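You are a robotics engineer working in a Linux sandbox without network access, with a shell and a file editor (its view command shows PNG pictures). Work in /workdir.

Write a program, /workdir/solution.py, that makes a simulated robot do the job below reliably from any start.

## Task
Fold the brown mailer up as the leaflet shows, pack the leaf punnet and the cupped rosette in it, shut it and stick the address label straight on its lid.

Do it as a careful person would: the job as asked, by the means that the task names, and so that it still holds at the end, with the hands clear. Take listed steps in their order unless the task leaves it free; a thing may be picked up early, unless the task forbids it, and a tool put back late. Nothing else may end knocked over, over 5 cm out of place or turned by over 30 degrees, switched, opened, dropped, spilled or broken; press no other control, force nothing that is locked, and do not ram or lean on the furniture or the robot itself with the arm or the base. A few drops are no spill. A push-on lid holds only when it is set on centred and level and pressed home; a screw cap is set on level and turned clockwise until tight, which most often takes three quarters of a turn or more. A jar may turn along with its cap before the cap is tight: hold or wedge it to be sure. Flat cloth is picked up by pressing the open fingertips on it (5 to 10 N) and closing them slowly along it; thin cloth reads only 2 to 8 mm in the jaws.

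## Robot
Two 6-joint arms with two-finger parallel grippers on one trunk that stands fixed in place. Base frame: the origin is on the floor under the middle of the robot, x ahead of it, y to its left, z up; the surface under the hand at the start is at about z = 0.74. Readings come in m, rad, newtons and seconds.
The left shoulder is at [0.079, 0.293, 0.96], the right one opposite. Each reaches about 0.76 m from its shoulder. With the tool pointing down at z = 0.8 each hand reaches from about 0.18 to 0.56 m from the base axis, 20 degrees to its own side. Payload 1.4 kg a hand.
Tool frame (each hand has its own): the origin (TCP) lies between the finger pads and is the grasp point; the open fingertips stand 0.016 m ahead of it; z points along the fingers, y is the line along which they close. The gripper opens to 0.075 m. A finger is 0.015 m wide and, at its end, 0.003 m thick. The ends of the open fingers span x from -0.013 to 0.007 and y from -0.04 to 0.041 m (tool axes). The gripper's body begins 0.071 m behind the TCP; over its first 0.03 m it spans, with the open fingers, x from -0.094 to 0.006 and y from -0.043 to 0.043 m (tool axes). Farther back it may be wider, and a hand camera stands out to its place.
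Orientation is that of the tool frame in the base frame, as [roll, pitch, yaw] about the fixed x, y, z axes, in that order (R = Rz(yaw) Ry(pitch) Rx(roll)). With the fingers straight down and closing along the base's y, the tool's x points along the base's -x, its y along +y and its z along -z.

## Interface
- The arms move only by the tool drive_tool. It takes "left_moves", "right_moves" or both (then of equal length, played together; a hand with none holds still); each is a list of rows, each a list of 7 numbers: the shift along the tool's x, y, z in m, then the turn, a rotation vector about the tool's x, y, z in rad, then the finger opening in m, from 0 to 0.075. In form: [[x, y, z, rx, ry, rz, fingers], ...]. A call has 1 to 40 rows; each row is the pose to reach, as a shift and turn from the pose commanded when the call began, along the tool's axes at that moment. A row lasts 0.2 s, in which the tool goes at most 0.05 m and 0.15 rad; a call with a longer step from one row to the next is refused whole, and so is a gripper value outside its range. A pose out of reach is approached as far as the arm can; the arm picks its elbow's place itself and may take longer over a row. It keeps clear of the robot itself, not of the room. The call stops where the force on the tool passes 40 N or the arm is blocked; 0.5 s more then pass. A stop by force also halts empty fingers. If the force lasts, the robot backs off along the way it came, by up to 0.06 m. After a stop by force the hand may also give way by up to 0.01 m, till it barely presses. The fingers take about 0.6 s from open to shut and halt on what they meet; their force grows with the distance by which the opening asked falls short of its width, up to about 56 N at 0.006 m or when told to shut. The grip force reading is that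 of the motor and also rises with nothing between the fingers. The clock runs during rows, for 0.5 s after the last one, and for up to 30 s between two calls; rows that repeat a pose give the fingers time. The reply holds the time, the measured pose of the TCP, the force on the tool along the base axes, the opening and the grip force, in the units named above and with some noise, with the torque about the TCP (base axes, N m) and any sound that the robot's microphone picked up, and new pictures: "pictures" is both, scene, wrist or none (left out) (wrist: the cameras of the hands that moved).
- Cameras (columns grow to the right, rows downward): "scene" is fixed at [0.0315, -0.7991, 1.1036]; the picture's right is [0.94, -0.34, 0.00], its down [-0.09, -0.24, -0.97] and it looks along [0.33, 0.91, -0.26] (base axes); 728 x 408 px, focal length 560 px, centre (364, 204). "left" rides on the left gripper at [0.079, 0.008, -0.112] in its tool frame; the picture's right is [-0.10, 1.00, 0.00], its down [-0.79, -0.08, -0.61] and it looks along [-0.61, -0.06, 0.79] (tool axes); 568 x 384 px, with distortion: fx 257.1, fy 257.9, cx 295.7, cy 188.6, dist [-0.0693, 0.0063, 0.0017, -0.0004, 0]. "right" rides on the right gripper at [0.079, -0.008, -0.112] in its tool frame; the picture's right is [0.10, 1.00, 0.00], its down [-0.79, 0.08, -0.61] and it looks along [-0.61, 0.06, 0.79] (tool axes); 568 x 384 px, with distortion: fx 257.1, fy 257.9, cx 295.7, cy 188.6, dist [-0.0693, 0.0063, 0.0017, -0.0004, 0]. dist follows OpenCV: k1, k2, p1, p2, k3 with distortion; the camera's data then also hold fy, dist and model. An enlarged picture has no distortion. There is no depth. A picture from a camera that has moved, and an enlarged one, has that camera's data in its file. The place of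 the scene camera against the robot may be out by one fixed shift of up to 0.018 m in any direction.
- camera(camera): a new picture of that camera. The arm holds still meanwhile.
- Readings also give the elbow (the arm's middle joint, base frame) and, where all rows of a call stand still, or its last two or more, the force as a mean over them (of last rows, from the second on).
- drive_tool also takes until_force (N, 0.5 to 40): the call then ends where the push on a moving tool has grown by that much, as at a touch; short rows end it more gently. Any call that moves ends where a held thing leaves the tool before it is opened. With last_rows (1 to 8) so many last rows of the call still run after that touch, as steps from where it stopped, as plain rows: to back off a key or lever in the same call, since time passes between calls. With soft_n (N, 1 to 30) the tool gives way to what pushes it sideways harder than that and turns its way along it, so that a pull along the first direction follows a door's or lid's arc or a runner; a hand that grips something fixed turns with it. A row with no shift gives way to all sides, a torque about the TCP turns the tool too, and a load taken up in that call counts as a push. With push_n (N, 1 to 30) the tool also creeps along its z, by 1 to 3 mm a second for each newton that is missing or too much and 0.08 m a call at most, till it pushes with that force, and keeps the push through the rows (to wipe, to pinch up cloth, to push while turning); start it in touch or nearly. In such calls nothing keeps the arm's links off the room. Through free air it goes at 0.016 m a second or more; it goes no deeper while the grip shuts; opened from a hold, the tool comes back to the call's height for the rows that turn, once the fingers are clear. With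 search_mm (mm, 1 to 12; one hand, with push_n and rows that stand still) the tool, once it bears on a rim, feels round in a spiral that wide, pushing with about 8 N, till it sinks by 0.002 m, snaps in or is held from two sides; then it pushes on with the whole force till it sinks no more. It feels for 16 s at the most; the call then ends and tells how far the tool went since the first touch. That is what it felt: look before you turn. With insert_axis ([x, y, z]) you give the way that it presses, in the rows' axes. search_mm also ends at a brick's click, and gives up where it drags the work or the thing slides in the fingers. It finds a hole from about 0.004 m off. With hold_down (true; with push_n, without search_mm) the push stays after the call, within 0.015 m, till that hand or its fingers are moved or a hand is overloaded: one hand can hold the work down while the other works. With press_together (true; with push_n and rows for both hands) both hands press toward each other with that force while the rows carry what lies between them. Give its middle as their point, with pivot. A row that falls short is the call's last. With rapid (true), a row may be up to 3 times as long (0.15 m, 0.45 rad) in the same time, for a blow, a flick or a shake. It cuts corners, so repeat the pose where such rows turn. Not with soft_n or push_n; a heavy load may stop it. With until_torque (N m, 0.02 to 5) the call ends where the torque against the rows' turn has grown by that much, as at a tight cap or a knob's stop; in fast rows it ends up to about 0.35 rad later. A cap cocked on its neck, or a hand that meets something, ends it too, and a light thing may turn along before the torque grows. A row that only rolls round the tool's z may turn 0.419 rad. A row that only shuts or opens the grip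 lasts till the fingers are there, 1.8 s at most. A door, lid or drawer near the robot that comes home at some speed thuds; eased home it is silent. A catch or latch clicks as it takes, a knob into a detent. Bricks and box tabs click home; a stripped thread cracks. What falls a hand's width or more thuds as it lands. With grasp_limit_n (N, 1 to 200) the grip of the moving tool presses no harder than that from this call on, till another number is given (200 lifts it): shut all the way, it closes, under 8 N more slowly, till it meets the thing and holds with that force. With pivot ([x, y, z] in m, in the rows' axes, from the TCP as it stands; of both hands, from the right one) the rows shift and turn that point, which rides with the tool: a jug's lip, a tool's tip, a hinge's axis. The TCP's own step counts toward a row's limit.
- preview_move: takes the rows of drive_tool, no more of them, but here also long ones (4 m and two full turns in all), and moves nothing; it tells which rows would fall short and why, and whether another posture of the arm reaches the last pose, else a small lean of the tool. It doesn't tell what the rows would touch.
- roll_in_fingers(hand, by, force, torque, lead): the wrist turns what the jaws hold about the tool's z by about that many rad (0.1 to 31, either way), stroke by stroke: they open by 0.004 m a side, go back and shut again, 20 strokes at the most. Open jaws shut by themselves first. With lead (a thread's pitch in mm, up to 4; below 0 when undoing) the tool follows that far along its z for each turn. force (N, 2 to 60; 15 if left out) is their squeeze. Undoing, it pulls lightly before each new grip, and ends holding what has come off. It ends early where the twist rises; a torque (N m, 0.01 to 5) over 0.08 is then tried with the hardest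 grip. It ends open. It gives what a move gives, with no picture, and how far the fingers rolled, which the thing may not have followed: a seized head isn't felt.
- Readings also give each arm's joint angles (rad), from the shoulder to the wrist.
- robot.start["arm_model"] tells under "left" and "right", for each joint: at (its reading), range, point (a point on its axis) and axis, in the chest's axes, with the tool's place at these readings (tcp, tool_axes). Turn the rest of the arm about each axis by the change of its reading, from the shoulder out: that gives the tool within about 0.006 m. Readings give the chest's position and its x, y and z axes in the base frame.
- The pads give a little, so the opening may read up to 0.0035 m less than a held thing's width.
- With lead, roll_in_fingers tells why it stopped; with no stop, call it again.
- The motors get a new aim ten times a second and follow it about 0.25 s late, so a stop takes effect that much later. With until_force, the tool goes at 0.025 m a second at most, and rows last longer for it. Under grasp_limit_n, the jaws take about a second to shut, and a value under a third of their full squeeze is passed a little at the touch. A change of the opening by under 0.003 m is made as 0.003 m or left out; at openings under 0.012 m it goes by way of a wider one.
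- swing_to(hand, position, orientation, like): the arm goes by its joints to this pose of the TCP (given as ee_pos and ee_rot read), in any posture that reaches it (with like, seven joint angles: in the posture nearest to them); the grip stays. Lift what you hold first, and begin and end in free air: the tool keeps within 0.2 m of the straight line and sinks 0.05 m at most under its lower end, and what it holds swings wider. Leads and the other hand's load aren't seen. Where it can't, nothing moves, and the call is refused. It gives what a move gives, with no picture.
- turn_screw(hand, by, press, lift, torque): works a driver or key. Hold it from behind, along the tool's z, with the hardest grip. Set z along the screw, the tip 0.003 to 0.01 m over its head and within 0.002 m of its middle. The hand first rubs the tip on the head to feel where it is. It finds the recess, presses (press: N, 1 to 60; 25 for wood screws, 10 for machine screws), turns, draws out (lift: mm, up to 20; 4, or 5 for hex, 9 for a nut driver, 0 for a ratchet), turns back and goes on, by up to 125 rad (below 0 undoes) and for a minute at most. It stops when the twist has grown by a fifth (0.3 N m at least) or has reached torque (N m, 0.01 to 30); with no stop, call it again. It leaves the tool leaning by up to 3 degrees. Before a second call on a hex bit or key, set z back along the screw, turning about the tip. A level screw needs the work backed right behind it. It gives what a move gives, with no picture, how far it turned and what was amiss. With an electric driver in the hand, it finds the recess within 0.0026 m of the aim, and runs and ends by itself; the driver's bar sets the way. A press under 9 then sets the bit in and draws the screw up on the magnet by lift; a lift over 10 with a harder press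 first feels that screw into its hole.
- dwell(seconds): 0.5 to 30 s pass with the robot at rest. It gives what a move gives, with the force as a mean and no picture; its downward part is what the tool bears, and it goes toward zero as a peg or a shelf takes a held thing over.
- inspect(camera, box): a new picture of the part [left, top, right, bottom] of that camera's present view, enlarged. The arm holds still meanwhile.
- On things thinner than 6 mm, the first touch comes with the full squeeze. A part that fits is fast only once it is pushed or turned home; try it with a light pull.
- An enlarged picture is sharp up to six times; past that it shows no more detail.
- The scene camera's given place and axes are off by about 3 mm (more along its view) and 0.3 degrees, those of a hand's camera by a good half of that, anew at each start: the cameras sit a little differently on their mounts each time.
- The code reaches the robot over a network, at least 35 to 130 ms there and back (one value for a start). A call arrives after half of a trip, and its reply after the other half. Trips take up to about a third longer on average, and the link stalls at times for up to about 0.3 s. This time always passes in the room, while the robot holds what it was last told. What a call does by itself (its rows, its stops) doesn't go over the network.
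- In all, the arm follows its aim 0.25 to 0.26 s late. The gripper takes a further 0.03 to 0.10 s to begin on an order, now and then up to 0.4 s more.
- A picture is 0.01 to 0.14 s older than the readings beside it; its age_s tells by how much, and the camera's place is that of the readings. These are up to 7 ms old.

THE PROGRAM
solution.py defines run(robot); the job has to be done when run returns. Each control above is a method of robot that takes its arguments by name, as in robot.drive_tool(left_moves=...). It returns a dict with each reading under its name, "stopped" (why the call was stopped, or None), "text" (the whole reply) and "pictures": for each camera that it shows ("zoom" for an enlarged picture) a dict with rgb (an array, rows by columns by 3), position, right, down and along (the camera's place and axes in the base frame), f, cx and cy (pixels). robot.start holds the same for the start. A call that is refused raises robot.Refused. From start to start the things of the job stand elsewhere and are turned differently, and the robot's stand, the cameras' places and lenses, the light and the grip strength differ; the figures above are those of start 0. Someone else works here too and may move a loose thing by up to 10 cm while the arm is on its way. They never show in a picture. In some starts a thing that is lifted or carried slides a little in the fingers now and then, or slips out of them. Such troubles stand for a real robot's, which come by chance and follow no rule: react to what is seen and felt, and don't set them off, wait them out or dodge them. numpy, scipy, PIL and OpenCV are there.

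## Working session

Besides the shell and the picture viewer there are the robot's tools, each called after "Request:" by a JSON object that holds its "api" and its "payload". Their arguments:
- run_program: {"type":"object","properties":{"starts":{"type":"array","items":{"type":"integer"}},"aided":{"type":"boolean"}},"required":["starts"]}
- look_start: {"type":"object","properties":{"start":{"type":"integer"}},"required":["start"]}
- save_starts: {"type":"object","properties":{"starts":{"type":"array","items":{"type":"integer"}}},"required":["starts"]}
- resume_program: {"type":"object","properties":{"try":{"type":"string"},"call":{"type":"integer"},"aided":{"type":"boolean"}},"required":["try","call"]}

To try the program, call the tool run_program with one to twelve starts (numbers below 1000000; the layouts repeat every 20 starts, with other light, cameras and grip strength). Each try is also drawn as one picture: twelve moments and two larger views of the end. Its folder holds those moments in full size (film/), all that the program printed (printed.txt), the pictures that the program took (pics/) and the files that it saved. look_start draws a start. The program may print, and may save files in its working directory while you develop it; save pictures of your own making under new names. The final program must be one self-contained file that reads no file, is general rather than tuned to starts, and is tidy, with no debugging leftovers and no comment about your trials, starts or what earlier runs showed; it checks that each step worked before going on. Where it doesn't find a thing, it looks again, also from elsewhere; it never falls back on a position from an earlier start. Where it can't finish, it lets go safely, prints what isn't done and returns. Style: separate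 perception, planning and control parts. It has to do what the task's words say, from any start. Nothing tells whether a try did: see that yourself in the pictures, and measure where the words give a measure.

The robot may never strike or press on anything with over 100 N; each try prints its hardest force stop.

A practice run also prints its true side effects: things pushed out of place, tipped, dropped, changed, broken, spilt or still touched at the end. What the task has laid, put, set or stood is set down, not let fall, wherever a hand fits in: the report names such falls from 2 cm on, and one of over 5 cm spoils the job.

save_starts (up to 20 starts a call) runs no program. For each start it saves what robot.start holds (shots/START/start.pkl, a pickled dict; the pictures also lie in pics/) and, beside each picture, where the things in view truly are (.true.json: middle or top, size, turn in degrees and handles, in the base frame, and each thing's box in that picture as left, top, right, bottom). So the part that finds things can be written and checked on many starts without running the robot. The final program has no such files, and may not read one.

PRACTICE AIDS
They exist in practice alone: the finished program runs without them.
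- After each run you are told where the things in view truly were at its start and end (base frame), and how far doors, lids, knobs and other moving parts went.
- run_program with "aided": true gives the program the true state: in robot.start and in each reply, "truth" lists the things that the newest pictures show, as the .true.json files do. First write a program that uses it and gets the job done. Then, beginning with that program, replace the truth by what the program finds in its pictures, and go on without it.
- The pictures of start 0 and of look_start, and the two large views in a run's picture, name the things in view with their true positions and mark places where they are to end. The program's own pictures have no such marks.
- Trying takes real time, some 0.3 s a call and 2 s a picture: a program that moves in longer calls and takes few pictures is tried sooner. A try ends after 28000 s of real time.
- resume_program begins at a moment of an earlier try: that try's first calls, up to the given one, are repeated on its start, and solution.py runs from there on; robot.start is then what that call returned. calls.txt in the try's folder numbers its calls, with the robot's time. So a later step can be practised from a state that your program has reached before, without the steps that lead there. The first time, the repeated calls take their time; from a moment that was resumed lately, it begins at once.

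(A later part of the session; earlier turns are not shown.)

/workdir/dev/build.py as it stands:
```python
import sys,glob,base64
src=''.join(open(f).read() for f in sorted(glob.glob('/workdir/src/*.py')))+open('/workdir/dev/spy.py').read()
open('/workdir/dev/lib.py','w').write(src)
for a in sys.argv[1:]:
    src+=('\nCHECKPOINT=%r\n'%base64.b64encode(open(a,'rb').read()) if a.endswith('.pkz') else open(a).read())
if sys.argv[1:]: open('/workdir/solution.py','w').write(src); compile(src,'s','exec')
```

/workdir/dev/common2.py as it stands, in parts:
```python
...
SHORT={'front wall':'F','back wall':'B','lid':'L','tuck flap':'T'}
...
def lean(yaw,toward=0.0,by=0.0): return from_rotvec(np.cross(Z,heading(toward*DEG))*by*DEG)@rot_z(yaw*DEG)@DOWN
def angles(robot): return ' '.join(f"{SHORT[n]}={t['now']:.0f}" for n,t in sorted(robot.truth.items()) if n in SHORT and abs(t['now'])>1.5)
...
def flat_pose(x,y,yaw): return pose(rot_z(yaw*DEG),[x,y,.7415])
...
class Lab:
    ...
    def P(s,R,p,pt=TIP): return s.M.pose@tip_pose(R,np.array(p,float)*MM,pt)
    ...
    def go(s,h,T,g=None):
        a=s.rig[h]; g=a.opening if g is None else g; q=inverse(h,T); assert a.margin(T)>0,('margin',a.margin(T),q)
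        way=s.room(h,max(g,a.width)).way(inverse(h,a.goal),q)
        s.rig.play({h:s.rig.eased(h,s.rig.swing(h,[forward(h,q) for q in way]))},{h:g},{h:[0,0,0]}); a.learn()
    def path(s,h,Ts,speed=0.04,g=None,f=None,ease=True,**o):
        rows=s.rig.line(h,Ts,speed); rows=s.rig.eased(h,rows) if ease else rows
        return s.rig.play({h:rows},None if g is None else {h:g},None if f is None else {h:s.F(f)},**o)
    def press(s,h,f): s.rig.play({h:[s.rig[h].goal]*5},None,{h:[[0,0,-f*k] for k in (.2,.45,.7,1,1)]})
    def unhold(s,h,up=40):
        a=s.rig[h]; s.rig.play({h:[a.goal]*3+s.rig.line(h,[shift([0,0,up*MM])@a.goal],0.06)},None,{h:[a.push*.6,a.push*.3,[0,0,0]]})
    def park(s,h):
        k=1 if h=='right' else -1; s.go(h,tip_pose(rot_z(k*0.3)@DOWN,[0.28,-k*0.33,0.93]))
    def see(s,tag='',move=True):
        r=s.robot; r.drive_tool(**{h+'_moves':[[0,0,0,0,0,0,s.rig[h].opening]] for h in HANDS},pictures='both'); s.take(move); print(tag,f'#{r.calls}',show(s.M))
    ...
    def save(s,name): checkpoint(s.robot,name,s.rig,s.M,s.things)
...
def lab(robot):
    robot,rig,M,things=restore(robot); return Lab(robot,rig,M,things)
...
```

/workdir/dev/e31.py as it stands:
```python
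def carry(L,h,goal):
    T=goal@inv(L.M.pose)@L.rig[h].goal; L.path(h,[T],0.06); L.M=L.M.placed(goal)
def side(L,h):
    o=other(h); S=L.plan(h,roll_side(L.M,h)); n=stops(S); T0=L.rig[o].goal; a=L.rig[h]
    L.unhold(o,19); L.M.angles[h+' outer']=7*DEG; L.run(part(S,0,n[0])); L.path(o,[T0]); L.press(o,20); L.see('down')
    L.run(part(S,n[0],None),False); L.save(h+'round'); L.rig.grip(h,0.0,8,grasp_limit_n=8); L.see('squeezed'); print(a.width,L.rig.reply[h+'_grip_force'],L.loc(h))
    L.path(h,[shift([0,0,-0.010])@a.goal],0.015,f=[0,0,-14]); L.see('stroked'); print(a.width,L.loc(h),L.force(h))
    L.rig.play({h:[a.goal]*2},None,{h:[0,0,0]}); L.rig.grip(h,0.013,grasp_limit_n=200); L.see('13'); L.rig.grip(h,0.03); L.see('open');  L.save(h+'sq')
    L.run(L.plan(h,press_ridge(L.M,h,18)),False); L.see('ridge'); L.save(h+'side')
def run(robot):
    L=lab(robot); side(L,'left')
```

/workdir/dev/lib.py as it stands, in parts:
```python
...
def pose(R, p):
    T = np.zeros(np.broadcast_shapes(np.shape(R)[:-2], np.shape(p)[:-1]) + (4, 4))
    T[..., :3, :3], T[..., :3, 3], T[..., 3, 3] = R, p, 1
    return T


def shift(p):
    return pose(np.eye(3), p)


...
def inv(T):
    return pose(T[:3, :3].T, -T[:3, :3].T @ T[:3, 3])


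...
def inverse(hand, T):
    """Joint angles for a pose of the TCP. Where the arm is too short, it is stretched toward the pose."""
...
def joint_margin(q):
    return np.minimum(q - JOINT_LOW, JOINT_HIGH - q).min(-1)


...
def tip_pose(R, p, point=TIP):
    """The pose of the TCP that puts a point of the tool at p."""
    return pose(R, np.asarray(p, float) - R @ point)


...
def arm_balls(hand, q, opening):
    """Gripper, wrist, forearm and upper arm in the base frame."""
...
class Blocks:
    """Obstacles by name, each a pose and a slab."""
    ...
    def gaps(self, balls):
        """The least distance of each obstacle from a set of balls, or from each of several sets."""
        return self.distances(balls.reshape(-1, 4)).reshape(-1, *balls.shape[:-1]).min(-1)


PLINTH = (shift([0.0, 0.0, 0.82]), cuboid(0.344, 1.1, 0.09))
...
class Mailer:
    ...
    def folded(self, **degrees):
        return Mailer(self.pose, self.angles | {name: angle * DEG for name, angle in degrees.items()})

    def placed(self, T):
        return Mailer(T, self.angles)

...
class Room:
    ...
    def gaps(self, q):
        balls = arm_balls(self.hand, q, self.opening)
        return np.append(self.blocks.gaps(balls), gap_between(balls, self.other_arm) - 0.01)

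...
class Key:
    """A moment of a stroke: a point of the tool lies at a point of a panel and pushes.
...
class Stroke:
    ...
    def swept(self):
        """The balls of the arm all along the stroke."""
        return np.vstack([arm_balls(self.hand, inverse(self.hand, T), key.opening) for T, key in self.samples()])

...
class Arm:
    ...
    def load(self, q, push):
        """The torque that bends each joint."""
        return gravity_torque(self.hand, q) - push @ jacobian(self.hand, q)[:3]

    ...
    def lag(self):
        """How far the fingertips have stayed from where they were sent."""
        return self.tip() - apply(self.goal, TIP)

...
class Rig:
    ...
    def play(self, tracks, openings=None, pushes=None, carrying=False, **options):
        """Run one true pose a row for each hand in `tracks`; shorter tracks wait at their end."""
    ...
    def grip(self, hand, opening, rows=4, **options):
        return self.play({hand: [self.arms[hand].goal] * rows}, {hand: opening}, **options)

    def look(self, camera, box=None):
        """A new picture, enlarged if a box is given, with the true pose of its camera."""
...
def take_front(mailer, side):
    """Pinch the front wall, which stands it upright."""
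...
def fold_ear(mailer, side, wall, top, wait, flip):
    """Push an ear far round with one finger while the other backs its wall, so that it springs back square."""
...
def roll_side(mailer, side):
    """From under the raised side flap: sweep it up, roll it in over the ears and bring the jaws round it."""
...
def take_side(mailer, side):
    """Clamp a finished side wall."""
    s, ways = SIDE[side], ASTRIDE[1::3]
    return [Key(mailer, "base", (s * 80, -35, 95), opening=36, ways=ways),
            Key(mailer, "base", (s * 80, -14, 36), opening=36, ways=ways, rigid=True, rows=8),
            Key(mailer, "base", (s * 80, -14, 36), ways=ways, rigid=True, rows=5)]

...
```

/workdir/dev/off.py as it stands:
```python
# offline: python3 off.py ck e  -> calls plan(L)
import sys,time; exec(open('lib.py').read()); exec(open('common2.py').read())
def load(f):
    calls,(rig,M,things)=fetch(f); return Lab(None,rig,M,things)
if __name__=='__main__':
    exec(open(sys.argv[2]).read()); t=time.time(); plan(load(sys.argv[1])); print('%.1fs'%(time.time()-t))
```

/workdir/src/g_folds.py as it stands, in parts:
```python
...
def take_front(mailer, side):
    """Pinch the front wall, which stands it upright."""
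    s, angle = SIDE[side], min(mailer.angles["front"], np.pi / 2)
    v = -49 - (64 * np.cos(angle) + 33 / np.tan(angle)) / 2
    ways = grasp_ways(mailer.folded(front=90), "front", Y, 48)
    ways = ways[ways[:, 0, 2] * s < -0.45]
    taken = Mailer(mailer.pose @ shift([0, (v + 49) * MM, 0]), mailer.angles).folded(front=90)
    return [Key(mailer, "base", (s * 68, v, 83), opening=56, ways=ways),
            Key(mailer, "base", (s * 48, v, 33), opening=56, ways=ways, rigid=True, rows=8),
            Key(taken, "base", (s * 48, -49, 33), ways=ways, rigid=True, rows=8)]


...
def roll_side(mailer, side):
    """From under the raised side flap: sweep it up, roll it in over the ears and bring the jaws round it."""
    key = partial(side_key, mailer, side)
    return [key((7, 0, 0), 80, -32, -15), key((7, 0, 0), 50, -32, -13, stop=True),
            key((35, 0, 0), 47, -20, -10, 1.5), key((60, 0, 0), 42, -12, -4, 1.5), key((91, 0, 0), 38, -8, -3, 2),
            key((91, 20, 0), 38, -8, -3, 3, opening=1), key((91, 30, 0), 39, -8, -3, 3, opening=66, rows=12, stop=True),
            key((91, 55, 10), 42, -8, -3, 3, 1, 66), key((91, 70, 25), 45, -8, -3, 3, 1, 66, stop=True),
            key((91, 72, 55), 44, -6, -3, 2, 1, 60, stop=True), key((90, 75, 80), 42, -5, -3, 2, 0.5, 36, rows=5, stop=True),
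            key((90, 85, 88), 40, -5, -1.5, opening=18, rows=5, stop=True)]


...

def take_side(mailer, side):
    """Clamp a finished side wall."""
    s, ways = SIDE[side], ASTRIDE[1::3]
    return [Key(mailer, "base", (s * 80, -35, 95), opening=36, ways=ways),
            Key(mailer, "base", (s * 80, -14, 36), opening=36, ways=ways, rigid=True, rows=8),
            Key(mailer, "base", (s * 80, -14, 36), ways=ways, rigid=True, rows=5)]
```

```bash
cd /workdir
cat > dev/e32.py <<'E'
exec(open('/workdir/dev/e31.py').read().split('def run')[0]) if 'side' not in globals() else None
def plan(L):
    M0=L.M
    for x,y,yaw in ((.388,-.11,-84),(.39,-.03,-96),(.39,.02,-96),(.39,-.03,-80),(.39,-.03,-70),(.36,-.03,-80)):
        L.M=M0.placed(flat_pose(x,y,yaw)); print(x,y,yaw)
        S=L.plan('left',take_side(L.M,'left'),np.zeros((1,4))); o=arm_balls('left',inverse('left',S.rows[-1][0]),.009)
        for w in ('back','front'): L.plan('right',fold_ear(L.M,'right',w,150,12,1 if w=='back' else -1),o)
        L.M=L.M.folded(**{'right back ear':92,'right front ear':92}); L.plan('right',roll_side(L.M,'right'),o)
E
cd dev && python3 build.py && python3 off.py ../runs/063*/ck_leftside.pkz e32.py | cut -c1-220
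```

```text
0.388 -0.11 -84
 plan 0.3 14 rows (90,270,26) (90,270,26) (90,270,26) (90,270,26) (90,270,26) (90,270,26) {}
 plan 9.2 42 rows (0,0,24) (11,12,26) (360,360,42) (18,18,48) (360,360,45) (354,354,24) {'right inner': 1.8, 'right back ear': 1.0, 'right wing': 4.9}
 plan 7.7 41 rows (150,330,45) (156,336,44) (162,342,51) (162,342,54) (162,342,51) (156,336,39) {'front': 1.3, 'right front ear': 3.2}
 plan 18.3 70 rows (59,277,51) (59,307,63) (75,322,42) (91,282,29) (92,278,46) (91,281,30) {'right top': 0.9, 'right inner': 3.5, 'other arm': 2.0}
0.39 -0.03 -96
 plan 0.3 14 rows (90,270,26) (90,270,26) (90,270,26) (90,270,26) (90,270,26) (90,270,26) {}
 plan 5.1 41 rows (18,17,26) (29,29,29) (23,24,48) (24,24,48) (24,24,46) (24,24,36) {'right wing': 1.0}
 plan 8.7 43 rows (156,336,42) (162,342,39) (162,342,54) (162,342,54) (162,342,54) (156,336,47) {'front': 1.3, 'right front ear': 3.7}
 plan 10.8 66 rows (59,335,34) (62,342,46) (88,336,35) (91,281,31) (92,278,48) (92,279,39) {'right top': 1.0, 'right inner': 2.6, 'other arm': 0.8}
0.39 0.02 -96
 plan 0.3 14 rows (90,270,26) (90,270,26) (90,270,26) (90,270,26) (90,270,26) (90,270,26) {}
 plan 5.1 41 rows (18,17,26) (29,29,29) (24,24,48) (24,24,48) (24,24,46) (24,24,36) {'right wing': 1.0}
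 plan 8.3 42 rows (150,330,42) (150,330,42) (156,336,54) (156,336,54) (162,342,54) (156,336,47) {'front': 1.2, 'right front ear': 2.7}
 plan 9.2 63 rows (44,335,34) (59,342,46) (84,320,37) (92,278,42) (92,278,48) (90,270,42) {'front': 0.7, 'other arm': 2.8}
0.39 -0.03 -80
 plan 0.3 14 rows (90,270,26) (90,270,26) (90,270,26) (90,270,26) (90,270,26) (90,270,26) {}
 plan 11.4 44 rows (354,354,32) (356,355,38) (0,360,42) (14,15,47) (0,0,45) (354,354,29) {'stretch': 1.1, 'right inner': 1.8, 'right back ear': 0.8, 'right wing': 4.8}
 plan 7.8 41 rows (150,330,45) (156,336,44) (162,342,54) (162,342,54) (162,342,50) (156,336,42) {'front': 1.3, 'right front ear': 3.2}
 plan 18.7 68 rows (90,347,24) (90,342,46) (90,336,35) (91,282,29) (92,278,45) (91,281,30) {'right top': 0.9, 'right inner': 2.1, 'other arm': 3.0}
0.39 -0.03 -70
 plan 0.3 14 rows (90,270,26) (90,270,26) (90,270,26) (90,270,26) (90,270,26) (90,270,26) {}
 plan 20.0 41 rows (354,354,14) (354,354,29) (354,354,42) (354,354,45) (354,354,42) (354,354,26) {'stretch': 2.7, 'back': 2.4, 'right back ear': 1.7, 'right wing': 2.2}
 plan 7.6 41 rows (150,330,45) (156,336,44) (162,342,51) (162,342,54) (162,342,51) (156,336,39) {'front': 1.3, 'right front ear': 3.2}
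 plan 17.0 65 rows (90,335,34) (90,342,46) (90,337,37) (91,283,27) (91,281,30) (91,281,30) {'right top': 0.9, 'right inner': 2.1, 'other arm': 4.0}
0.36 -0.03 -80
 plan 0.7 14 rows (90,270,24) (90,270,24) (90,270,24) (90,270,24) (90,270,24) (90,270,24) {}
 plan 6.9 41 rows (6,5,24) (17,18,29) (24,24,48) (17,18,48) (24,24,46) (24,24,33) {'right back ear': 0.5, 'right wing': 0.9}
 plan 8.0 41 rows (150,330,48) (156,336,44) (162,342,54) (162,342,54) (162,342,50) (156,336,42) {'front': 1.3, 'right front ear': 3.2}
 plan 22.3 70 rows (90,335,34) (90,342,46) (90,335,34) (91,283,27) (92,278,45) (92,279,39) {'front': 0.9, 'right top': 1.0, 'right inner': 2.6, 'other arm': 3.1}
7.3s
```

```bash
cd /workdir && python3 - <<'E'
s=open('src/g_folds.py').read()
s=s.replace('''    return [Key(mailer, "base", (s * 68, v, 83), opening=56, ways=ways),
            Key(mailer, "base", (s * 48, v, 33), opening=56, ways=ways, rigid=True, rows=8),
            Key(taken, "base", (s * 48, -49, 33), ways=ways, rigid=True, rows=8)]''','''    u, opening = (38, 36) if mailer.angles[side + " outer"] > 1 else (48, 56)
    return [Key(mailer, "base", (s * (u + 20), v, 83), opening=opening, ways=ways),
            Key(mailer, "base", (s * u, v, 33), opening=opening, ways=ways, rigid=True, rows=8),
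            Key(taken, "base", (s * u, -49, 33), ways=ways, rigid=True, rows=8)]''')
s=s[:s.index('def take_side')].rstrip()+'\n'
open('src/g_folds.py','w').write(s)
E
sed -i "s/take_side(L.M,'left')/take_front(L.M,'left')/; s/,.009)/,.003)/; 1d; s/(.39,-.03,-80),(.39,-.03,-70),(.36,-.03,-80)/(.39,-.03,-105)/" dev/e32.py
cd dev && python3 build.py && python3 off.py ../runs/063*/ck_leftside.pkz e32.py | cut -c1-220
```

```text
0.388 -0.11 -84
 plan 0.3 17 rows (360,180,29) (360,180,29) (360,180,29) (360,180,29) (360,180,29) (360,180,29) {}
 plan 9.2 42 rows (0,0,24) (11,12,26) (360,360,42) (18,18,48) (360,360,45) (354,354,24) {'right inner': 1.8, 'right back ear': 1.0, 'right wing': 4.9}
 plan 7.7 41 rows (150,330,45) (156,336,44) (162,342,51) (162,342,54) (162,342,51) (156,336,39) {'front': 1.3, 'right front ear': 3.2}
 plan 80.3 69 rows (59,277,51) (59,307,63) (75,322,42) (91,283,27) (91,287,20) (90,270,30) {'lid': 27.4, 'tuck': 34.8, 'right inner': 3.5, 'right wing': 5.4, 'other arm': 106.6}
0.39 -0.03 -96
 plan 0.3 17 rows (360,180,29) (360,180,29) (360,180,29) (360,180,29) (360,180,29) (360,180,29) {}
 plan 5.1 41 rows (18,17,26) (29,29,29) (23,24,48) (24,24,48) (24,24,46) (24,24,36) {'right wing': 1.0}
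 plan 8.7 43 rows (156,336,42) (162,342,39) (162,342,54) (162,342,54) (162,342,54) (156,336,47) {'front': 1.3, 'right front ear': 3.7}
 plan 78.2 68 rows (59,335,34) (62,342,46) (88,336,35) (91,283,27) (90,288,19) (90,270,39) {'lid': 23.3, 'tuck': 34.8, 'right inner': 0.6, 'right wing': 3.1, 'other arm': 106.6}
0.39 0.02 -96
 plan 0.4 17 rows (0,180,36) (0,180,36) (0,180,36) (0,180,36) (0,180,36) (0,180,36) {}
 plan 5.1 41 rows (18,17,26) (29,29,29) (24,24,48) (24,24,48) (24,24,46) (24,24,36) {'right wing': 1.0}
 plan 8.3 42 rows (150,330,42) (150,330,42) (156,336,54) (156,336,54) (162,342,54) (156,336,47) {'front': 1.2, 'right front ear': 2.7}
 plan 7.4 66 rows (90,342,46) (90,342,46) (90,336,35) (91,283,27) (91,280,33) (90,270,33) {'other arm': 2.7}
0.39 -0.03 -105
 plan 0.5 17 rows (360,180,42) (360,180,42) (360,180,42) (360,180,42) (360,180,42) (360,180,42) {}
 plan 5.1 41 rows (24,24,26) (29,29,32) (29,29,48) (24,24,48) (24,24,46) (24,24,36) {'right wing': 1.0}
 plan 9.1 41 rows (186,5,50) (183,3,54) (166,346,54) (162,342,54) (162,342,50) (156,336,45) {'front': 1.3, 'right front ear': 1.7}
 plan 4.8 66 rows (45,355,39) (47,355,39) (73,349,25) (91,283,27) (91,283,27) (90,270,29) {'right inner': 1.1}
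5.1s
```

```bash
cd /workdir && python3 - <<'E'
s=open('dev/e31.py').read().split('def run')[0]
s+='''def run(robot):
    L=lab(robot); L.rig.play({'right':[L.rig['right'].goal]*3},None,{'right':[0,0,0]}); L.rig.grip('right',.036); L.path('right',[L.rig['right'].goal@shift([0,0,-.06])]); L.park('right'); L.see('free'); L.save('free')
    G=flat_pose(.39,-.03,-102); M0=L.M; L.M=M0.placed(G).folded(**{'right back ear':92,'right front ear':92}); W=L.plan('right',roll_side(L.M,'right'),np.zeros((1,4)))
    S=L.plan('left',take_front(L.M,'left'),W.swept()); L.M=M0; D=M0.pose@inv(G); S.rows=[(D@T,k) for T,k in S.rows]
    L.run(S); L.see('pinched'); carry(L,'left',G); L.press('left',20); L.see('moved'); L.save('held')
    for w in ('back','front'):
        L.run(L.plan('right',fold_ear(L.M,'right',w,148,12,1 if w=='back' else -1))); L.see(w)
    L.save('ears'); side(L,'right'); L.park('right')
    L.rig.play({'left':[L.rig['left'].goal]*3},None,{'left':[0,0,0]}); L.rig.grip('left',.036); L.path('left',[L.rig['left'].goal@shift([0,0,-.06])]); L.park('left'); L.see('tray'); L.save('tray')
'''
open('dev/e33.py','w').write(s)
E
cd dev && python3 build.py ../runs/063*/ck_leftside.pkz common2.py e33.py
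```

```text
(no output)
```

Request:
{"api": "resume_program", "payload": {"try": "063_start1", "call": 194, "aided": true}}

```text
start 1: the program ran to its end; ended at 655 s after 53 calls; force stops 1, the hardest at 40 N; side effects: none; picture: runs/064_start1/film.png
truly, at the start (base frame, m): brown mailer middle [0.282, -0.097, 0.741], turned -84.0 degrees; leaf punnet middle [0.357, 0.23, 0.76], turned -59.0 degrees; brown mailer inside top [0.286, -0.096, 0.743], turned -84.0 degrees; cupped rosette middle [0.442, 0.282, 0.763], turned -59.0 degrees; address label middle [0.419, -0.427, 0.815], turned -106.0 degrees; brown mailer right back ear middle [0.371, -0.189, 0.741], turned to 0.0 degrees (shut 90.0, open 0.0); brown mailer right outer wall middle [0.294, -0.211, 0.741], turned to -0.0 degrees (shut 90.0, open 0.0); brown mailer left inner wall middle [0.264, 0.086, 0.741], turned to -0.0 degrees (shut 90.0, open 0.0); brown mailer right wall top middle [0.298, -0.246, 0.741], turned to -0.0 degrees (shut 90.0, open 0.0); brown mailer left wall top middle [0.267, 0.052, 0.741], turned to -0.0 degrees (shut 90.0, open 0.0); brown mailer back wall middle [0.363, -0.088, 0.741], turned to -0.0 degrees (shut 90.0, open 0.0); brown mailer right inner wall middle [0.301, -0.28, 0.741], turned to -0.0 degrees (shut 90.0, open 0.0); brown mailer right lid wing middle [0.45, -0.175, 0.741], turned to 0.0 degrees (shut 90.0, open 0.0); brown mailer left outer wall middle [0.271, 0.018, 0.741], turned to -0.0 degrees (shut 90.0, open 0.0); brown mailer left back ear middle [0.351, 0.012, 0.741], turned to 0.0 degrees (shut 90.0, open 0.0); brown mailer right front ear middle [0.214, -0.206, 0.741], turned to -0.0 degrees (shut 90.0, open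 0.0)
truly, at the end (base frame, m): brown mailer middle [0.389, -0.027, 0.741], turned -102.0 degrees; leaf punnet middle [0.357, 0.231, 0.76], turned -59.0 degrees; brown mailer inside top [0.393, -0.027, 0.743], turned -102.0 degrees; cupped rosette middle [0.443, 0.282, 0.763], turned -59.0 degrees; address label middle [0.419, -0.427, 0.815], turned -106.0 degrees; small brown potting board middle [0.4, 0.257, 0.746], turned -59.0 degrees; brown mailer right inner wall middle [0.351, -0.206, 0.742], turned to -0.1 degrees (shut 90.0, open 0.0); brown mailer right lid wing middle [0.418, -0.13, 0.852], turned to 0.8 degrees (shut 90.0, open 0.0); brown mailer right wall top middle [0.358, -0.173, 0.742], turned to 0.1 degrees (shut 90.0, open 0.0); label feeder middle [0.464, -0.439, 0.777], turned -106.0 degrees; brown mailer right outer wall middle [0.365, -0.139, 0.742], turned to 0.0 degrees (shut 90.0, open 0.0); brown mailer right front ear middle [0.345, -0.102, 0.772], turned to 80.6 degrees (shut 90.0, open 0.0); brown mailer right back ear middle [0.4, -0.11, 0.771], turned to 91.8 degrees (shut 90.0, open 0.0); brown mailer tuck flap middle [0.44, -0.038, 0.927], turned to 0.0 degrees (shut 90.0, open 0.0); brown mailer left wall top middle [0.406, 0.052, 0.805], turned to 88.7 degrees (shut 90.0, open 0.0); brown mailer left front ear middle [0.379, 0.058, 0.772], turned to 89.4 degrees (shut 90.0, open 0.0)
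truly, parts that move: brown mailer right back ear turns from 90 (shut) to 0 (open) degrees: 0 at the start, -15.5 to 156.1 on the way, 91.8 at the end; brown mailer right outer wall turns from 90 (shut) to 0 (open) degrees: -0 at the start, -0 to 0.9 on the way, 0 at the end; brown mailer left inner wall turns from 90 (shut) to 0 (open) degrees: -0 at the start, -0.3 to 110.4 on the way, 90.6 at the end; brown mailer right wall top turns from 90 (shut) to 0 (open) degrees: -0 at the start, -0 to 0.4 on the way, 0.1 at the end; brown mailer left wall top turns from 90 (shut) to 0 (open) degrees: -0 at the start, -0.4 to 91.1 on the way, 88.7 at the end; brown mailer back wall turns from 90 (shut) to 0 (open) degrees: -0 at the start, -0 to 91.2 on the way, 90 at the end; brown mailer right inner wall turns from 90 (shut) to 0 (open) degrees: -0 at the start, -0.1 to -0 on the way, -0.1 at the end; brown mailer right lid wing turns from 90 (shut) to 0 (open) degrees: 0 at the start, 0 to 1.3 on the way, 0.8 at the end
an 7.4 41 rows (180,0,50) (181,2,54) (162,342,50) (162,342,54) (162,342,49) (156,336,48) {'right front ear': 2.4}
   [ 68. -33.  24.] [ 67. -27.  29.] [4. 0. 1.] 26 F=90 B=89 lo=90 lt=89 li=91 lfe=89 lbe=89 rfe=130 rbe=93 (389 -26 0 -101.6)
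   [ 61. -42.  23.] [ 61. -35.  28.] [1. 2. 2.] 13 F=90 B=89 lo=90 lt=89 li=91 lfe=89 lbe=89 rfe=157 rbe=93 (389 -26 0 -101.6)
front #217 F=90 B=89 lo=90 lt=89 li=91 lfe=89 lbe=89 rfe=94 rbe=93 (389 -26 0 -101.9)
checkpoint ears call 217
 plan 4.7 66 rows (44,335,34) (62,342,46) (88,336,35) (91,283,27) (91,280,33) (90,270,29) {}
  !! 220 stopped in row 5 (right hand): the force on the tool passed its limit at 40 N (the readings are from after the stop); the commanded pose is now the measured one []
   [223. -28.   2.] [204. -32.   2.] [ 1.  1. -2.] 0 F=89 B=89 lo=90 lt=89 li=91 lfe=89 lbe=89 rfe=94 rbe=93 (386 -25 22 -102.5)
down #223 F=90 B=89 lo=90 lt=89 li=91 lfe=89 lbe=89 rfe=94 rbe=93 (389 -28 0 -102.2)
   [ 43. -11. 101.] [ 59.  -8. 104.] [-3.  1.  0.] 66 F=90 B=89 lo=90 lt=89 li=91 lfe=89 lbe=89 rfe=94 rbe=93 (389 -28 0 -102.1)
   [ 35. -19.  50.] [28. -8. 63.] [-1.  0.  0.] 66 F=90 B=89 lo=90 lt=89 li=91 lfe=89 lbe=89 rfe=94 rbe=93 (389 -28 0 -102.1)
   [ 46. -15.  26.] [37. -6. 40.] [ 2. -0.  0.] 60 F=90 B=89 lo=90 lt=89 li=91 lfe=89 lbe=89 rfe=94 rbe=93 (389 -28 0 -102.1)
   [ 70. -10.  17.] [54. -5. 28.] [ 2. -2. -0.] 36 F=90 B=89 lo=90 lt=89 li=91 lfe=89 lbe=89 rfe=94 rbe=93 (389 -28 0 -102.1)
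   [71. -6. 17.] [68. -5. 24.] [-3.  0.  1.] 18 F=90 B=89 lo=90 lt=89 li=91 lfe=89 lbe=89 rfe=94 rbe=93 (389 -28 0 -102.1)
checkpoint rightround call 229
squeezed #231 F=90 B=89 lo=90 lt=89 li=91 lfe=89 lbe=89 rfe=92 rbe=93 (389 -28 0 -102.1)
0.0031 7.5 [79. -7. 18.]
stroked #233 F=90 B=91 lo=90 lt=89 li=91 lfe=89 lbe=89 rfe=91 rbe=92 (389 -28 0 -102.0)
0.0034 [78. -9. 10.] [-1. -0. 13.]
13 #236 F=90 B=91 lo=90 lt=89 li=91 lfe=89 lbe=89 rfe=91 rbe=92 (389 -28 0 -102.1)
open #238 F=90 B=91 lo=90 lt=89 li=91 lfe=89 lbe=89 rfe=91 rbe=92 (389 -28 0 -102.1)
checkpoint rightsq call 238
 plan 0.8 31 rows (90,270,32) (91,278,33) (91,281,30) (91,283,27) (91,283,27) (91,283,27) {}
   [125. -55.  24.] [ 80. -10.  65.] [ 1.  0. -0.] 0 F=90 B=90 lo=90 lt=89 li=91 lfe=89 lbe=89 rfe=79 rbe=92 (389 -28 0 -102.1)
ridge #241 F=90 B=90 lo=90 lt=89 li=91 lfe=89 lbe=89 rfe=81 rbe=92 (389 -28 0 -102.1)
checkpoint rightside call 241
tray #247 F=90 B=90 lo=90 lt=89 li=91 lfe=89 lbe=89 rfe=81 rbe=92 (389 -27 0 -102.1)
checkpoint tray call 247
```

```bash
cd /workdir && awk '/^#218 /,/^#222 /' runs/064_start1/log.txt | grep "^#\|right_\(ee_pos\|contact\|moment\|joint\)\|stopped\|time\|left_contact" | cut -c1-200; head -c 1500 runs/064_start1/printed.txt
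```

```text
#218 drive_tool {'left_moves': 5}
time: 589.9
left_contact_force: [-0.5, -0.1, -3.2]
right_ee_pos: [0.3304, -0.1347, 0.8105]
right_contact_force: [1.4, 1.1, -1.9]
right_moment: [0.02, -0.03, 0.02]
right_joint angles: [0.398, 0.11, 0.0, 2.754, -0.522, 1.182, -0.391]
#219 drive_tool {'right_moves': 21}
time: 594.8
left_contact_force: [0.1, -0.1, -1.1]
right_ee_pos: [0.3126, -0.257, 0.7553]
right_contact_force: [-0.2, 0.2, 1.1]
right_moment: [0.0, -0.07, 0.0]
right_joint angles: [-0.278, 0.44, 0.0, 2.634, -0.195, 1.04, 0.775]
#220 drive_tool {'right_moves': 5, 'pictures': 'both'}
time: 596.5
left_contact_force: [0.5, 0.0, 0.6]
right_ee_pos: [0.3173, -0.2461, 0.7524]
right_contact_force: [0.8, -1.0, -1.9]
right_moment: [0.06, -0.05, 0.0]
right_joint angles: [-0.302, 0.552, 0.0, 2.606, -0.264, 0.899, 0.789]
stopped in row 5 (right hand): the force on the tool passed its limit at 40 N (the readings are from after the stop); the commanded pose is now the measured one
#221 drive_tool {'left_moves': 6}
time: 598.3
left_contact_force: [0.4, 0.2, 1.5]
right_ee_pos: [0.3169, -0.2472, 0.7515]
right_contact_force: [1.5, -0.4, -0.4]
right_moment: [0.05, -0.03, -0.03]
right_joint angles: [-0.304, 0.55, 0.0, 2.608, -0.262, 0.906, 0.789]
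#222 drive_tool {'left_moves': 5}
free #199 F=87 B=89 lo=90 lt=89 li=91 lfe=89 lbe=89 rbe=-16 (388 -110 -0 -83.8)
checkpoint free call 199
 plan 4.3 66 rows (44,335,34) (62,342,46) (88,336,35) (90,277,27) (90,270,26) (90,270,29) {}
 plan 3.3 17 rows (360,180,42) (360,180,42) (360,180,42) (360,180,42) (360,180,42) (360,180,42) {'other arm': 1.2}
pinched #202 F=89 B=89 lo=90 lt=89 li=91 lfe=89 lbe=89 rbe=-16 (391 -109 0 -82.6)
moved #205 F=90 B=89 lo=90 lt=89 li=91 lfe=89 lbe=89 rbe=-16 (388 -27 0 -102.6)
checkpoint held call 205
 plan 4.5 41 rows (23,24,26) (29,29,30) (23,24,48) (23,24,48) (24,24,46) (24,24,36) {'right wing': 0.8}
   [70. 28. 23.] [67. 27. 30.] [ 3. -3.  0.] 26 F=90 B=89 lo=90 lt=89 li=91 lfe=89 lbe=89 rbe=139 (388 -27 0 -102.6)
   [65. 36. 23.] [61. 35. 28.] [ 4. -5.  2.] 15 F=90 B=89 lo=90 lt=89 li=91 lfe=89 lbe=89 rbe=156 (389 -27 0 -102.1)
back #211 F=90 B=89 lo=90 lt=89 li=91 lfe=89 lbe=89 rbe=93 (389 -26 0 -102.1)
 plan 7.4 41 rows (180,0,50) (181,2,54) (162,342,50) (162,342,54) (162,342,49) (156,336,48) {'right front ear': 2.4}
   [ 68. -33.  24.] [ 67. -27.  29.] [4. 0. 1.] 26 F=90 B=89 lo=90 lt=89 li=91 lfe=89 lbe=89 rfe=130 rbe=93 (389 -26 0 -101.6)
   [ 61. -42.  23.] [ 61. -35.  28.] [1. 2. 2.] 13 F=90 B=89 lo=90 lt=89 li=91 lfe=89 lbe=89 rfe=157 rbe=93 (389 -26 0 -101.6)
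front #217 F=90 B=89 lo=90 lt=89 li=91 lfe=89 lbe=89 rfe=94 rbe=93 (389 -26 0 -101.9)
checkpoint ears call 217
 plan 4.7 66 rows (44,335,34) (62,342,46) (88,336,35) (91,283,27) (91,280,33) (90,270,29) {}
  !! 220 
```

```bash
cd /workdir && sed -i 's/key((7, 0, 0), 80, -32, -15), key((7, 0, 0), 50, -32, -13, stop=True)/key((7, 0, 0), 78, -34, -11), key((7, 0, 0), 50, -34, -9, stop=True)/' src/g_folds.py && sed -i "s/{h:\[0,0,0\]}); a.learn()/{h:[0,0,0]}); a.learn(); s.rig.settle(h,.0015,2); a.learn(); a.bias*=0/" dev/common2.py && python3 - <<'E'
s=open('dev/e33.py').read(); a=s.index("    L=lab(robot); L.rig.play"); b=s.index("side(L,'right'); L.park")
s=s[:a]+"""    L=lab(robot); a=L.rig['right']; rng=np.random.default_rng(0)
    for k in range(5):
        L.go('right',L.P(lean(rng.uniform(60,130),rng.uniform(-90,30),rng.uniform(10,45)),np.array([150,0,130])+rng.uniform(-30,30,3)),0); print((a.lag()*1000).round(1),end='')
    """+s[b:]
open('dev/e33.py','w').write(s.replace("L.unhold(o,19)","L.unhold(o,21)"))
E
cd dev && python3 build.py ../runs/064*/ck_ears.pkz common2.py e33.py
```

```text
(no output)
```

Request:
{"api": "resume_program", "payload": {"try": "064_start1", "call": 217, "aided": true}}

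```text
start 1: the program ran to its end; ended at 682 s after 44 calls; force stops 0; side effects: none; picture: runs/065_start1/film.png
truly, at the start (base frame, m): brown mailer middle [0.282, -0.097, 0.741], turned -84.0 degrees; leaf punnet middle [0.357, 0.23, 0.76], turned -59.0 degrees; brown mailer inside top [0.286, -0.096, 0.743], turned -84.0 degrees; cupped rosette middle [0.442, 0.282, 0.763], turned -59.0 degrees; address label middle [0.419, -0.427, 0.815], turned -106.0 degrees; brown mailer right back ear middle [0.371, -0.189, 0.741], turned to 0.0 degrees (shut 90.0, open 0.0); brown mailer right outer wall middle [0.294, -0.211, 0.741], turned to -0.0 degrees (shut 90.0, open 0.0); brown mailer left inner wall middle [0.264, 0.086, 0.741], turned to -0.0 degrees (shut 90.0, open 0.0); brown mailer right wall top middle [0.298, -0.246, 0.741], turned to -0.0 degrees (shut 90.0, open 0.0); brown mailer left wall top middle [0.267, 0.052, 0.741], turned to -0.0 degrees (shut 90.0, open 0.0); brown mailer back wall middle [0.363, -0.088, 0.741], turned to -0.0 degrees (shut 90.0, open 0.0); brown mailer right inner wall middle [0.301, -0.28, 0.741], turned to -0.0 degrees (shut 90.0, open 0.0); brown mailer right lid wing middle [0.45, -0.175, 0.741], turned to 0.0 degrees (shut 90.0, open 0.0); brown mailer left outer wall middle [0.271, 0.018, 0.741], turned to -0.0 degrees (shut 90.0, open 0.0); brown mailer left back ear middle [0.351, 0.012, 0.741], turned to 0.0 degrees (shut 90.0, open 0.0); brown mailer right front ear middle [0.214, -0.206, 0.741], turned to -0.0 degrees (shut 90.0, open 0.0)
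truly, at the end (base frame, m): brown mailer middle [0.391, -0.02, 0.741], turned -102.0 degrees; leaf punnet middle [0.357, 0.231, 0.76], turned -59.0 degrees; brown mailer inside top [0.395, -0.021, 0.743], turned -102.0 degrees; cupped rosette middle [0.443, 0.282, 0.763], turned -59.0 degrees; address label middle [0.419, -0.427, 0.815], turned -106.0 degrees; small brown potting board middle [0.4, 0.257, 0.746], turned -59.0 degrees; brown mailer right lid wing middle [0.42, -0.123, 0.852], turned to 1.2 degrees (shut 90.0, open 0.0); label feeder middle [0.464, -0.439, 0.777], turned -106.0 degrees; brown mailer right wall top middle [0.374, -0.098, 0.804], turned to 94.5 degrees (shut 90.0, open 0.0); brown mailer right outer wall middle [0.374, -0.102, 0.773], turned to 89.6 degrees (shut 90.0, open 0.0); brown mailer right inner wall middle [0.375, -0.095, 0.773], turned to 84.8 degrees (shut 90.0, open 0.0); brown mailer left wall top middle [0.408, 0.058, 0.805], turned to 88.7 degrees (shut 90.0, open 0.0); brown mailer left front ear middle [0.381, 0.064, 0.772], turned to 89.4 degrees (shut 90.0, open 0.0); brown mailer left lid wing middle [0.46, 0.062, 0.852], turned to 1.0 degrees (shut 90.0, open 0.0); brown mailer tuck flap middle [0.441, -0.031, 0.927], turned to 0.7 degrees (shut 90.0, open 0.0); brown mailer left outer wall middle [0.409, 0.062, 0.773], turned to 89.6 degrees (shut 90.0, open 0.0)
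truly, parts that move: brown mailer right back ear turns from 90 (shut) to 0 (open) degrees: 0 at the start, -15.5 to 156.1 on the way, 89.4 at the end; brown mailer right outer wall turns from 90 (shut) to 0 (open) degrees: -0 at the start, -0 to 90.5 on the way, 89.6 at the end; brown mailer left inner wall turns from 90 (shut) to 0 (open) degrees: -0 at the start, -0 to 90.7 on the way, 90.6 at the end; brown mailer right wall top turns from 90 (shut) to 0 (open) degrees: -0 at the start, -0 to 98.4 on the way, 94.5 at the end; brown mailer left wall top turns from 90 (shut) to 0 (open) degrees: -0 at the start, -0 to 88.8 on the way, 88.7 at the end; brown mailer back wall turns from 90 (shut) to 0 (open) degrees: -0 at the start, -0 to 89.6 on the way, 89.6 at the end; brown mailer right inner wall turns from 90 (shut) to 0 (open) degrees: -0 at the start, -0 to 101 on the way, 84.8 at the end; brown mailer right lid wing turns from 90 (shut) to 0 (open) degrees: 0 at the start, 0 to 1.3 on the way, 1.2 at the end
[-0.5 -1.4 -0.4][ 0.8 -0.6 -0.5][0.4 1.2 0.9][-0.6  0.6  0.2][-0.2  0.5 -1. ] plan 4.9 64 rows (29,347,24) (47,355,39) (73,349,25) (91,283,27) (91,280,33) (90,270,29) {'right inner': 1.0}
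   [211. -36.   1.] [203. -34.   6.] [ 0. -2.  1.] 0 F=89 B=89 lo=90 lt=89 li=91 lfe=89 lbe=89 rfe=94 rbe=93 (388 -25 21 -102.2)
down #233 F=90 B=89 lo=90 lt=89 li=91 lfe=89 lbe=89 ro=7 rt=4 ri=3 rfe=94 rbe=93 (389 -24 0 -102.1)
   [ 47.  -8. 109.] [ 63.  -7. 104.] [-2.  1.  1.] 67 F=90 B=90 lo=90 lt=89 li=91 lfe=89 lbe=89 ro=90 rt=34 ri=12 rfe=94 rbe=93 (392 -22 0 -100.8)
   [30. -9. 60.] [33. -7. 63.] [-0.  1.  1.] 67 F=90 B=90 lo=90 lt=89 li=91 lfe=89 lbe=89 ro=89 rt=92 ri=12 rfe=94 rbe=93 (392 -22 0 -100.8)
   [35. -5. 39.] [41. -5. 40.] [1. 0. 1.] 60 F=90 B=90 lo=90 lt=89 li=91 lfe=89 lbe=89 ro=88 rt=92 ri=37 rfe=94 rbe=93 (392 -22 0 -100.9)
   [58. -5. 25.] [58. -4. 28.] [-0. -1.  2.] 36 F=90 B=90 lo=90 lt=89 li=91 lfe=89 lbe=89 ro=89 rt=98 ri=62 rfe=90 rbe=90 (392 -22 0 -100.9)
  !! 238 stopped in row 5 (right hand): the held thing left the tool; the commanded pose is now the measured one []
   [72. -5. 23.] [72. -4. 24.] [-2.  1. -1.] 18 F=90 B=90 lo=90 lt=89 li=91 lfe=89 lbe=89 ro=90 rt=79 ri=101 rfe=89 rbe=93 (391 -22 0 -101.0)
checkpoint rightround call 239
  ~~ 240 heard: click
squeezed #241 F=90 B=90 lo=90 lt=89 li=91 lfe=89 lbe=89 ro=90 rt=80 ri=100 rfe=89 rbe=93 (391 -22 0 -101.0)
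0.009 18.8 [82. -8. 23.]
stroked #243 F=90 B=90 lo=90 lt=89 li=91 lfe=89 lbe=89 ro=90 rt=80 ri=100 rfe=89 rbe=93 (391 -22 0 -101.0)
0.009 [79. -8. 22.] [-0. -2. 19.]
13 #246 F=90 B=90 lo=90 lt=89 li=91 lfe=89 lbe=89 ro=90 rt=80 ri=99 rfe=89 rbe=93 (391 -22 0 -101.0)
open #248 F=90 B=90 lo=90 lt=89 li=91 lfe=89 lbe=89 ro=90 rt=80 ri=99 rfe=89 rbe=93 (391 -22 0 -101.0)
checkpoint rightsq call 248
 plan 0.8 31 rows (90,270,32) (91,278,33) (91,281,30) (91,283,27) (91,283,27) (91,283,27) {}
   [74. -9. 67.] [ 80. -10.  65.] [-1. -1. 14.] 0 F=90 B=90 lo=90 lt=89 li=91 lfe=89 lbe=89 ro=90 rt=95 ri=85 rfe=89 rbe=93 (391 -22 0 -101.1)
ridge #251 F=90 B=90 lo=90 lt=89 li=91 lfe=89 lbe=89 ro=90 rt=94 ri=85 rfe=89 rbe=93 (391 -22 0 -101.0)
checkpoint rightside call 251
tray #261 F=90 B=89 lo=90 lt=89 li=91 lfe=89 lbe=89 ro=90 rt=94 ri=85 rfe=89 rbe=93 (391 -20 0 -102.1)
checkpoint tray call 261
```

```bash
cd /workdir
cat > dev/e34.py <<'E'
def run(robot):
    L=lab(robot); import json
    def shot(h,name,T,box=(60,20,508,300)):
        L.go(h,T,.075); p=L.rig.look(h,box); cv2.imwrite(name+'.png',p.rgb[...,::-1])
    shot('left','goods',tip_pose(lean(0,0,25),[.40,.25,.87])); shot('left','goods2',tip_pose(lean(-50,180,10),[.36,.26,.81]))
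    shot('right','label',tip_pose(lean(0,0,20),[.42,-.42,.90])); shot('right','label2',tip_pose(lean(180-100,100,40),[.39,-.36,.80]))
    L.see('x'); print(json.dumps([t for n,t in robot_truth(L).items() if 'mailer' not in n and n not in SHORT]))
def robot_truth(L): return L.robot.truth
E
cd dev && python3 build.py ../runs/065*/ck_tray.pkz common2.py e34.py; python3 - <<'E'
import json
for t in json.load(open('/workdir/shots/1/pics/000_scene.true.json'))['things']:
    if 'mailer' not in t['name'] or 'inside' in t['name']: print(t)
E
```

```text
{'name': 'leaf punnet', 'centre': [0.357, 0.23, 0.76], 'size': [0.085, 0.052, 0.017], 'yaw': -59.0, 'tilt': 0, 'foot_top_z': [0.752, 0.769], 'box': [313, 174, 355, 196]}
{'name': 'brown mailer inside', 'top': [0.286, -0.096, 0.743], 'size': [0.122, 0.071], 'yaw': -84.0}
{'name': 'cupped rosette', 'centre': [0.442, 0.282, 0.763], 'size': [0.048, 0.048, 0.023], 'yaw': -59.0, 'tilt': 0, 'foot_top_z': [0.752, 0.775], 'box': [359, 167, 380, 181]}
{'name': 'address label', 'centre': [0.419, -0.427, 0.815], 'size': [0.062, 0.072, 0.0], 'yaw': -106.0, 'tilt': 0, 'foot_top_z': [0.815, 0.816], 'box': [413, 320, 486, 360]}
```

Request:
{"api": "resume_program", "payload": {"try": "065_start1", "call": 261, "aided": true}}

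```text
start 1: the program crashed; ended at 682 s after 0 calls; force stops 0; side effects: none; picture: runs/066_start1/film.png
truly, at the start (base frame, m): brown mailer middle [0.282, -0.097, 0.741], turned -84.0 degrees; leaf punnet middle [0.357, 0.23, 0.76], turned -59.0 degrees; brown mailer inside top [0.286, -0.096, 0.743], turned -84.0 degrees; cupped rosette middle [0.442, 0.282, 0.763], turned -59.0 degrees; address label middle [0.419, -0.427, 0.815], turned -106.0 degrees; brown mailer right back ear middle [0.371, -0.189, 0.741], turned to 0.0 degrees (shut 90.0, open 0.0); brown mailer right outer wall middle [0.294, -0.211, 0.741], turned to -0.0 degrees (shut 90.0, open 0.0); brown mailer left inner wall middle [0.264, 0.086, 0.741], turned to -0.0 degrees (shut 90.0, open 0.0); brown mailer right wall top middle [0.298, -0.246, 0.741], turned to -0.0 degrees (shut 90.0, open 0.0); brown mailer left wall top middle [0.267, 0.052, 0.741], turned to -0.0 degrees (shut 90.0, open 0.0); brown mailer back wall middle [0.363, -0.088, 0.741], turned to -0.0 degrees (shut 90.0, open 0.0); brown mailer right inner wall middle [0.301, -0.28, 0.741], turned to -0.0 degrees (shut 90.0, open 0.0); brown mailer right lid wing middle [0.45, -0.175, 0.741], turned to 0.0 degrees (shut 90.0, open 0.0); brown mailer left outer wall middle [0.271, 0.018, 0.741], turned to -0.0 degrees (shut 90.0, open 0.0); brown mailer left back ear middle [0.351, 0.012, 0.741], turned to 0.0 degrees (shut 90.0, open 0.0); brown mailer right front ear middle [0.214, -0.206, 0.741], turned to -0.0 degrees (shut 90.0, open 0.0)
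truly, at the end (base frame, m): brown mailer middle [0.391, -0.02, 0.741], turned -102.0 degrees; leaf punnet middle [0.357, 0.231, 0.76], turned -59.0 degrees; brown mailer inside top [0.395, -0.021, 0.743], turned -102.0 degrees; cupped rosette middle [0.443, 0.282, 0.763], turned -59.0 degrees; address label middle [0.419, -0.427, 0.815], turned -106.0 degrees; small brown potting board middle [0.4, 0.257, 0.746], turned -59.0 degrees; brown mailer right lid wing middle [0.42, -0.123, 0.852], turned to 1.2 degrees (shut 90.0, open 0.0); label feeder middle [0.464, -0.439, 0.777], turned -106.0 degrees; brown mailer right wall top middle [0.374, -0.098, 0.804], turned to 94.5 degrees (shut 90.0, open 0.0); brown mailer right outer wall middle [0.374, -0.102, 0.773], turned to 89.6 degrees (shut 90.0, open 0.0); brown mailer right inner wall middle [0.375, -0.095, 0.773], turned to 84.8 degrees (shut 90.0, open 0.0); brown mailer left wall top middle [0.408, 0.058, 0.805], turned to 88.7 degrees (shut 90.0, open 0.0); brown mailer left front ear middle [0.381, 0.064, 0.772], turned to 89.4 degrees (shut 90.0, open 0.0); brown mailer left lid wing middle [0.46, 0.062, 0.852], turned to 1.0 degrees (shut 90.0, open 0.0); brown mailer tuck flap middle [0.441, -0.031, 0.927], turned to 0.7 degrees (shut 90.0, open 0.0); brown mailer left outer wall middle [0.409, 0.062, 0.773], turned to 89.6 degrees (shut 90.0, open 0.0)
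truly, parts that move: brown mailer right back ear turns from 90 (shut) to 0 (open) degrees: 0 at the start, 0 to 93.3 on the way, 89.4 at the end; brown mailer right outer wall turns from 90 (shut) to 0 (open) degrees: -0 at the start, -0 to 90.5 on the way, 89.6 at the end; brown mailer left inner wall turns from 90 (shut) to 0 (open) degrees: -0 at the start, -0 to 90.7 on the way, 90.6 at the end; brown mailer right wall top turns from 90 (shut) to 0 (open) degrees: -0 at the start, -0 to 98.4 on the way, 94.5 at the end; brown mailer left wall top turns from 90 (shut) to 0 (open) degrees: -0 at the start, -0 to 88.7 on the way, 88.7 at the end; brown mailer back wall turns from 90 (shut) to 0 (open) degrees: -0 at the start, -0 to 89.6 on the way, 89.6 at the end; brown mailer right inner wall turns from 90 (shut) to 0 (open) degrees: -0 at the start, -0 to 101 on the way, 84.8 at the end; brown mailer right lid wing turns from 90 (shut) to 0 (open) degrees: 0 at the start, 0 to 1.3 on the way, 1.2 at the end
Traceback (most recent call last):
  File "solution.py", line 1276, in run
    shot('left','goods',tip_pose(lean(0,0,25),[.40,.25,.87])); shot('left','goods2',tip_pose(lean(-50,180,10),[.36,.26,.81]))
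    ~~~~^^^^^^^^^^^^^^^^^^^^^^^^^^^^^^^^^^^^^^^^^^^^^^^^^^^^^
  File "solution.py", line 1275, in shot
    L.go(h,T,.075); p=L.rig.look(h,box); cv2.imwrite(name+'.png',p.rgb[...,::-1])
    ~~~~^^^^^^^^^^
  File "solution.py", line 1234, in go
    a=s.rig[h]; g=a.opening if g is None else g; q=inverse(h,T); assert a.margin(T)>0,('margin',a.margin(T),q)
                                                                        ^^^^^^^^^^^^^
AssertionError: ('margin', np.float64(-0.1423722394749174), array([-0.11,  0.98,  0.93,  1.67,  1.62, -0.1 ]))
```

```bash
cd /workdir && sed -i "s/lean(0,0,25),\[.40,.25,.87\]/lean(0,180,10),[.40,.25,.85]/; s/lean(0,0,20),\[.42,-.42,.90\]/lean(0,180,15),[.42,-.42,.88]/; s/lean(180-100,100,40),\[.39,-.36,.80\]/lean(-20,180,60),[.34,-.40,.83]/" dev/e34.py && cd dev && python3 build.py ../runs/065*/ck_tray.pkz common2.py e34.py && python3 - <<'E'
exec(open('lib.py').read()); exec(open('common2.py').read())
for h,R,p in (('left',lean(0,180,10),[.40,.25,.85]),('left',lean(-50,180,10),[.36,.26,.81]),('right',lean(0,180,15),[.42,-.42,.88]),('right',lean(-20,180,60),[.34,-.40,.83])):
    q=inverse(h,tip_pose(R,p)); print(joint_margin(q),q,Blocks({'p':PLINTH}).gaps(arm_balls(h,q,.075)[:-5]))
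E
```

```text
0.7785331245455929 [-0.14  0.35  1.87  0.76  1.55 -0.14] [0.14]
0.875450641512757 [-0.24  0.26  2.18  0.53  1.53  0.63] [0.12]
0.7263559390509273 [-0.33  0.36  1.72  0.81  1.49 -0.32] [0.17]
0.10291151896504536 [-0.68 -0.05  2.95 -0.69  1.   -0.03] [-0.01]
```

```bash
cd /workdir && sed -i "s/lean(-20,180,60),\[.34,-.40,.83\]/lean(-20,180,45),[.37,-.41,.84]/" dev/e34.py && cd dev && python3 build.py ../runs/065*/ck_tray.pkz common2.py e34.py
```

```text
(no output)
```

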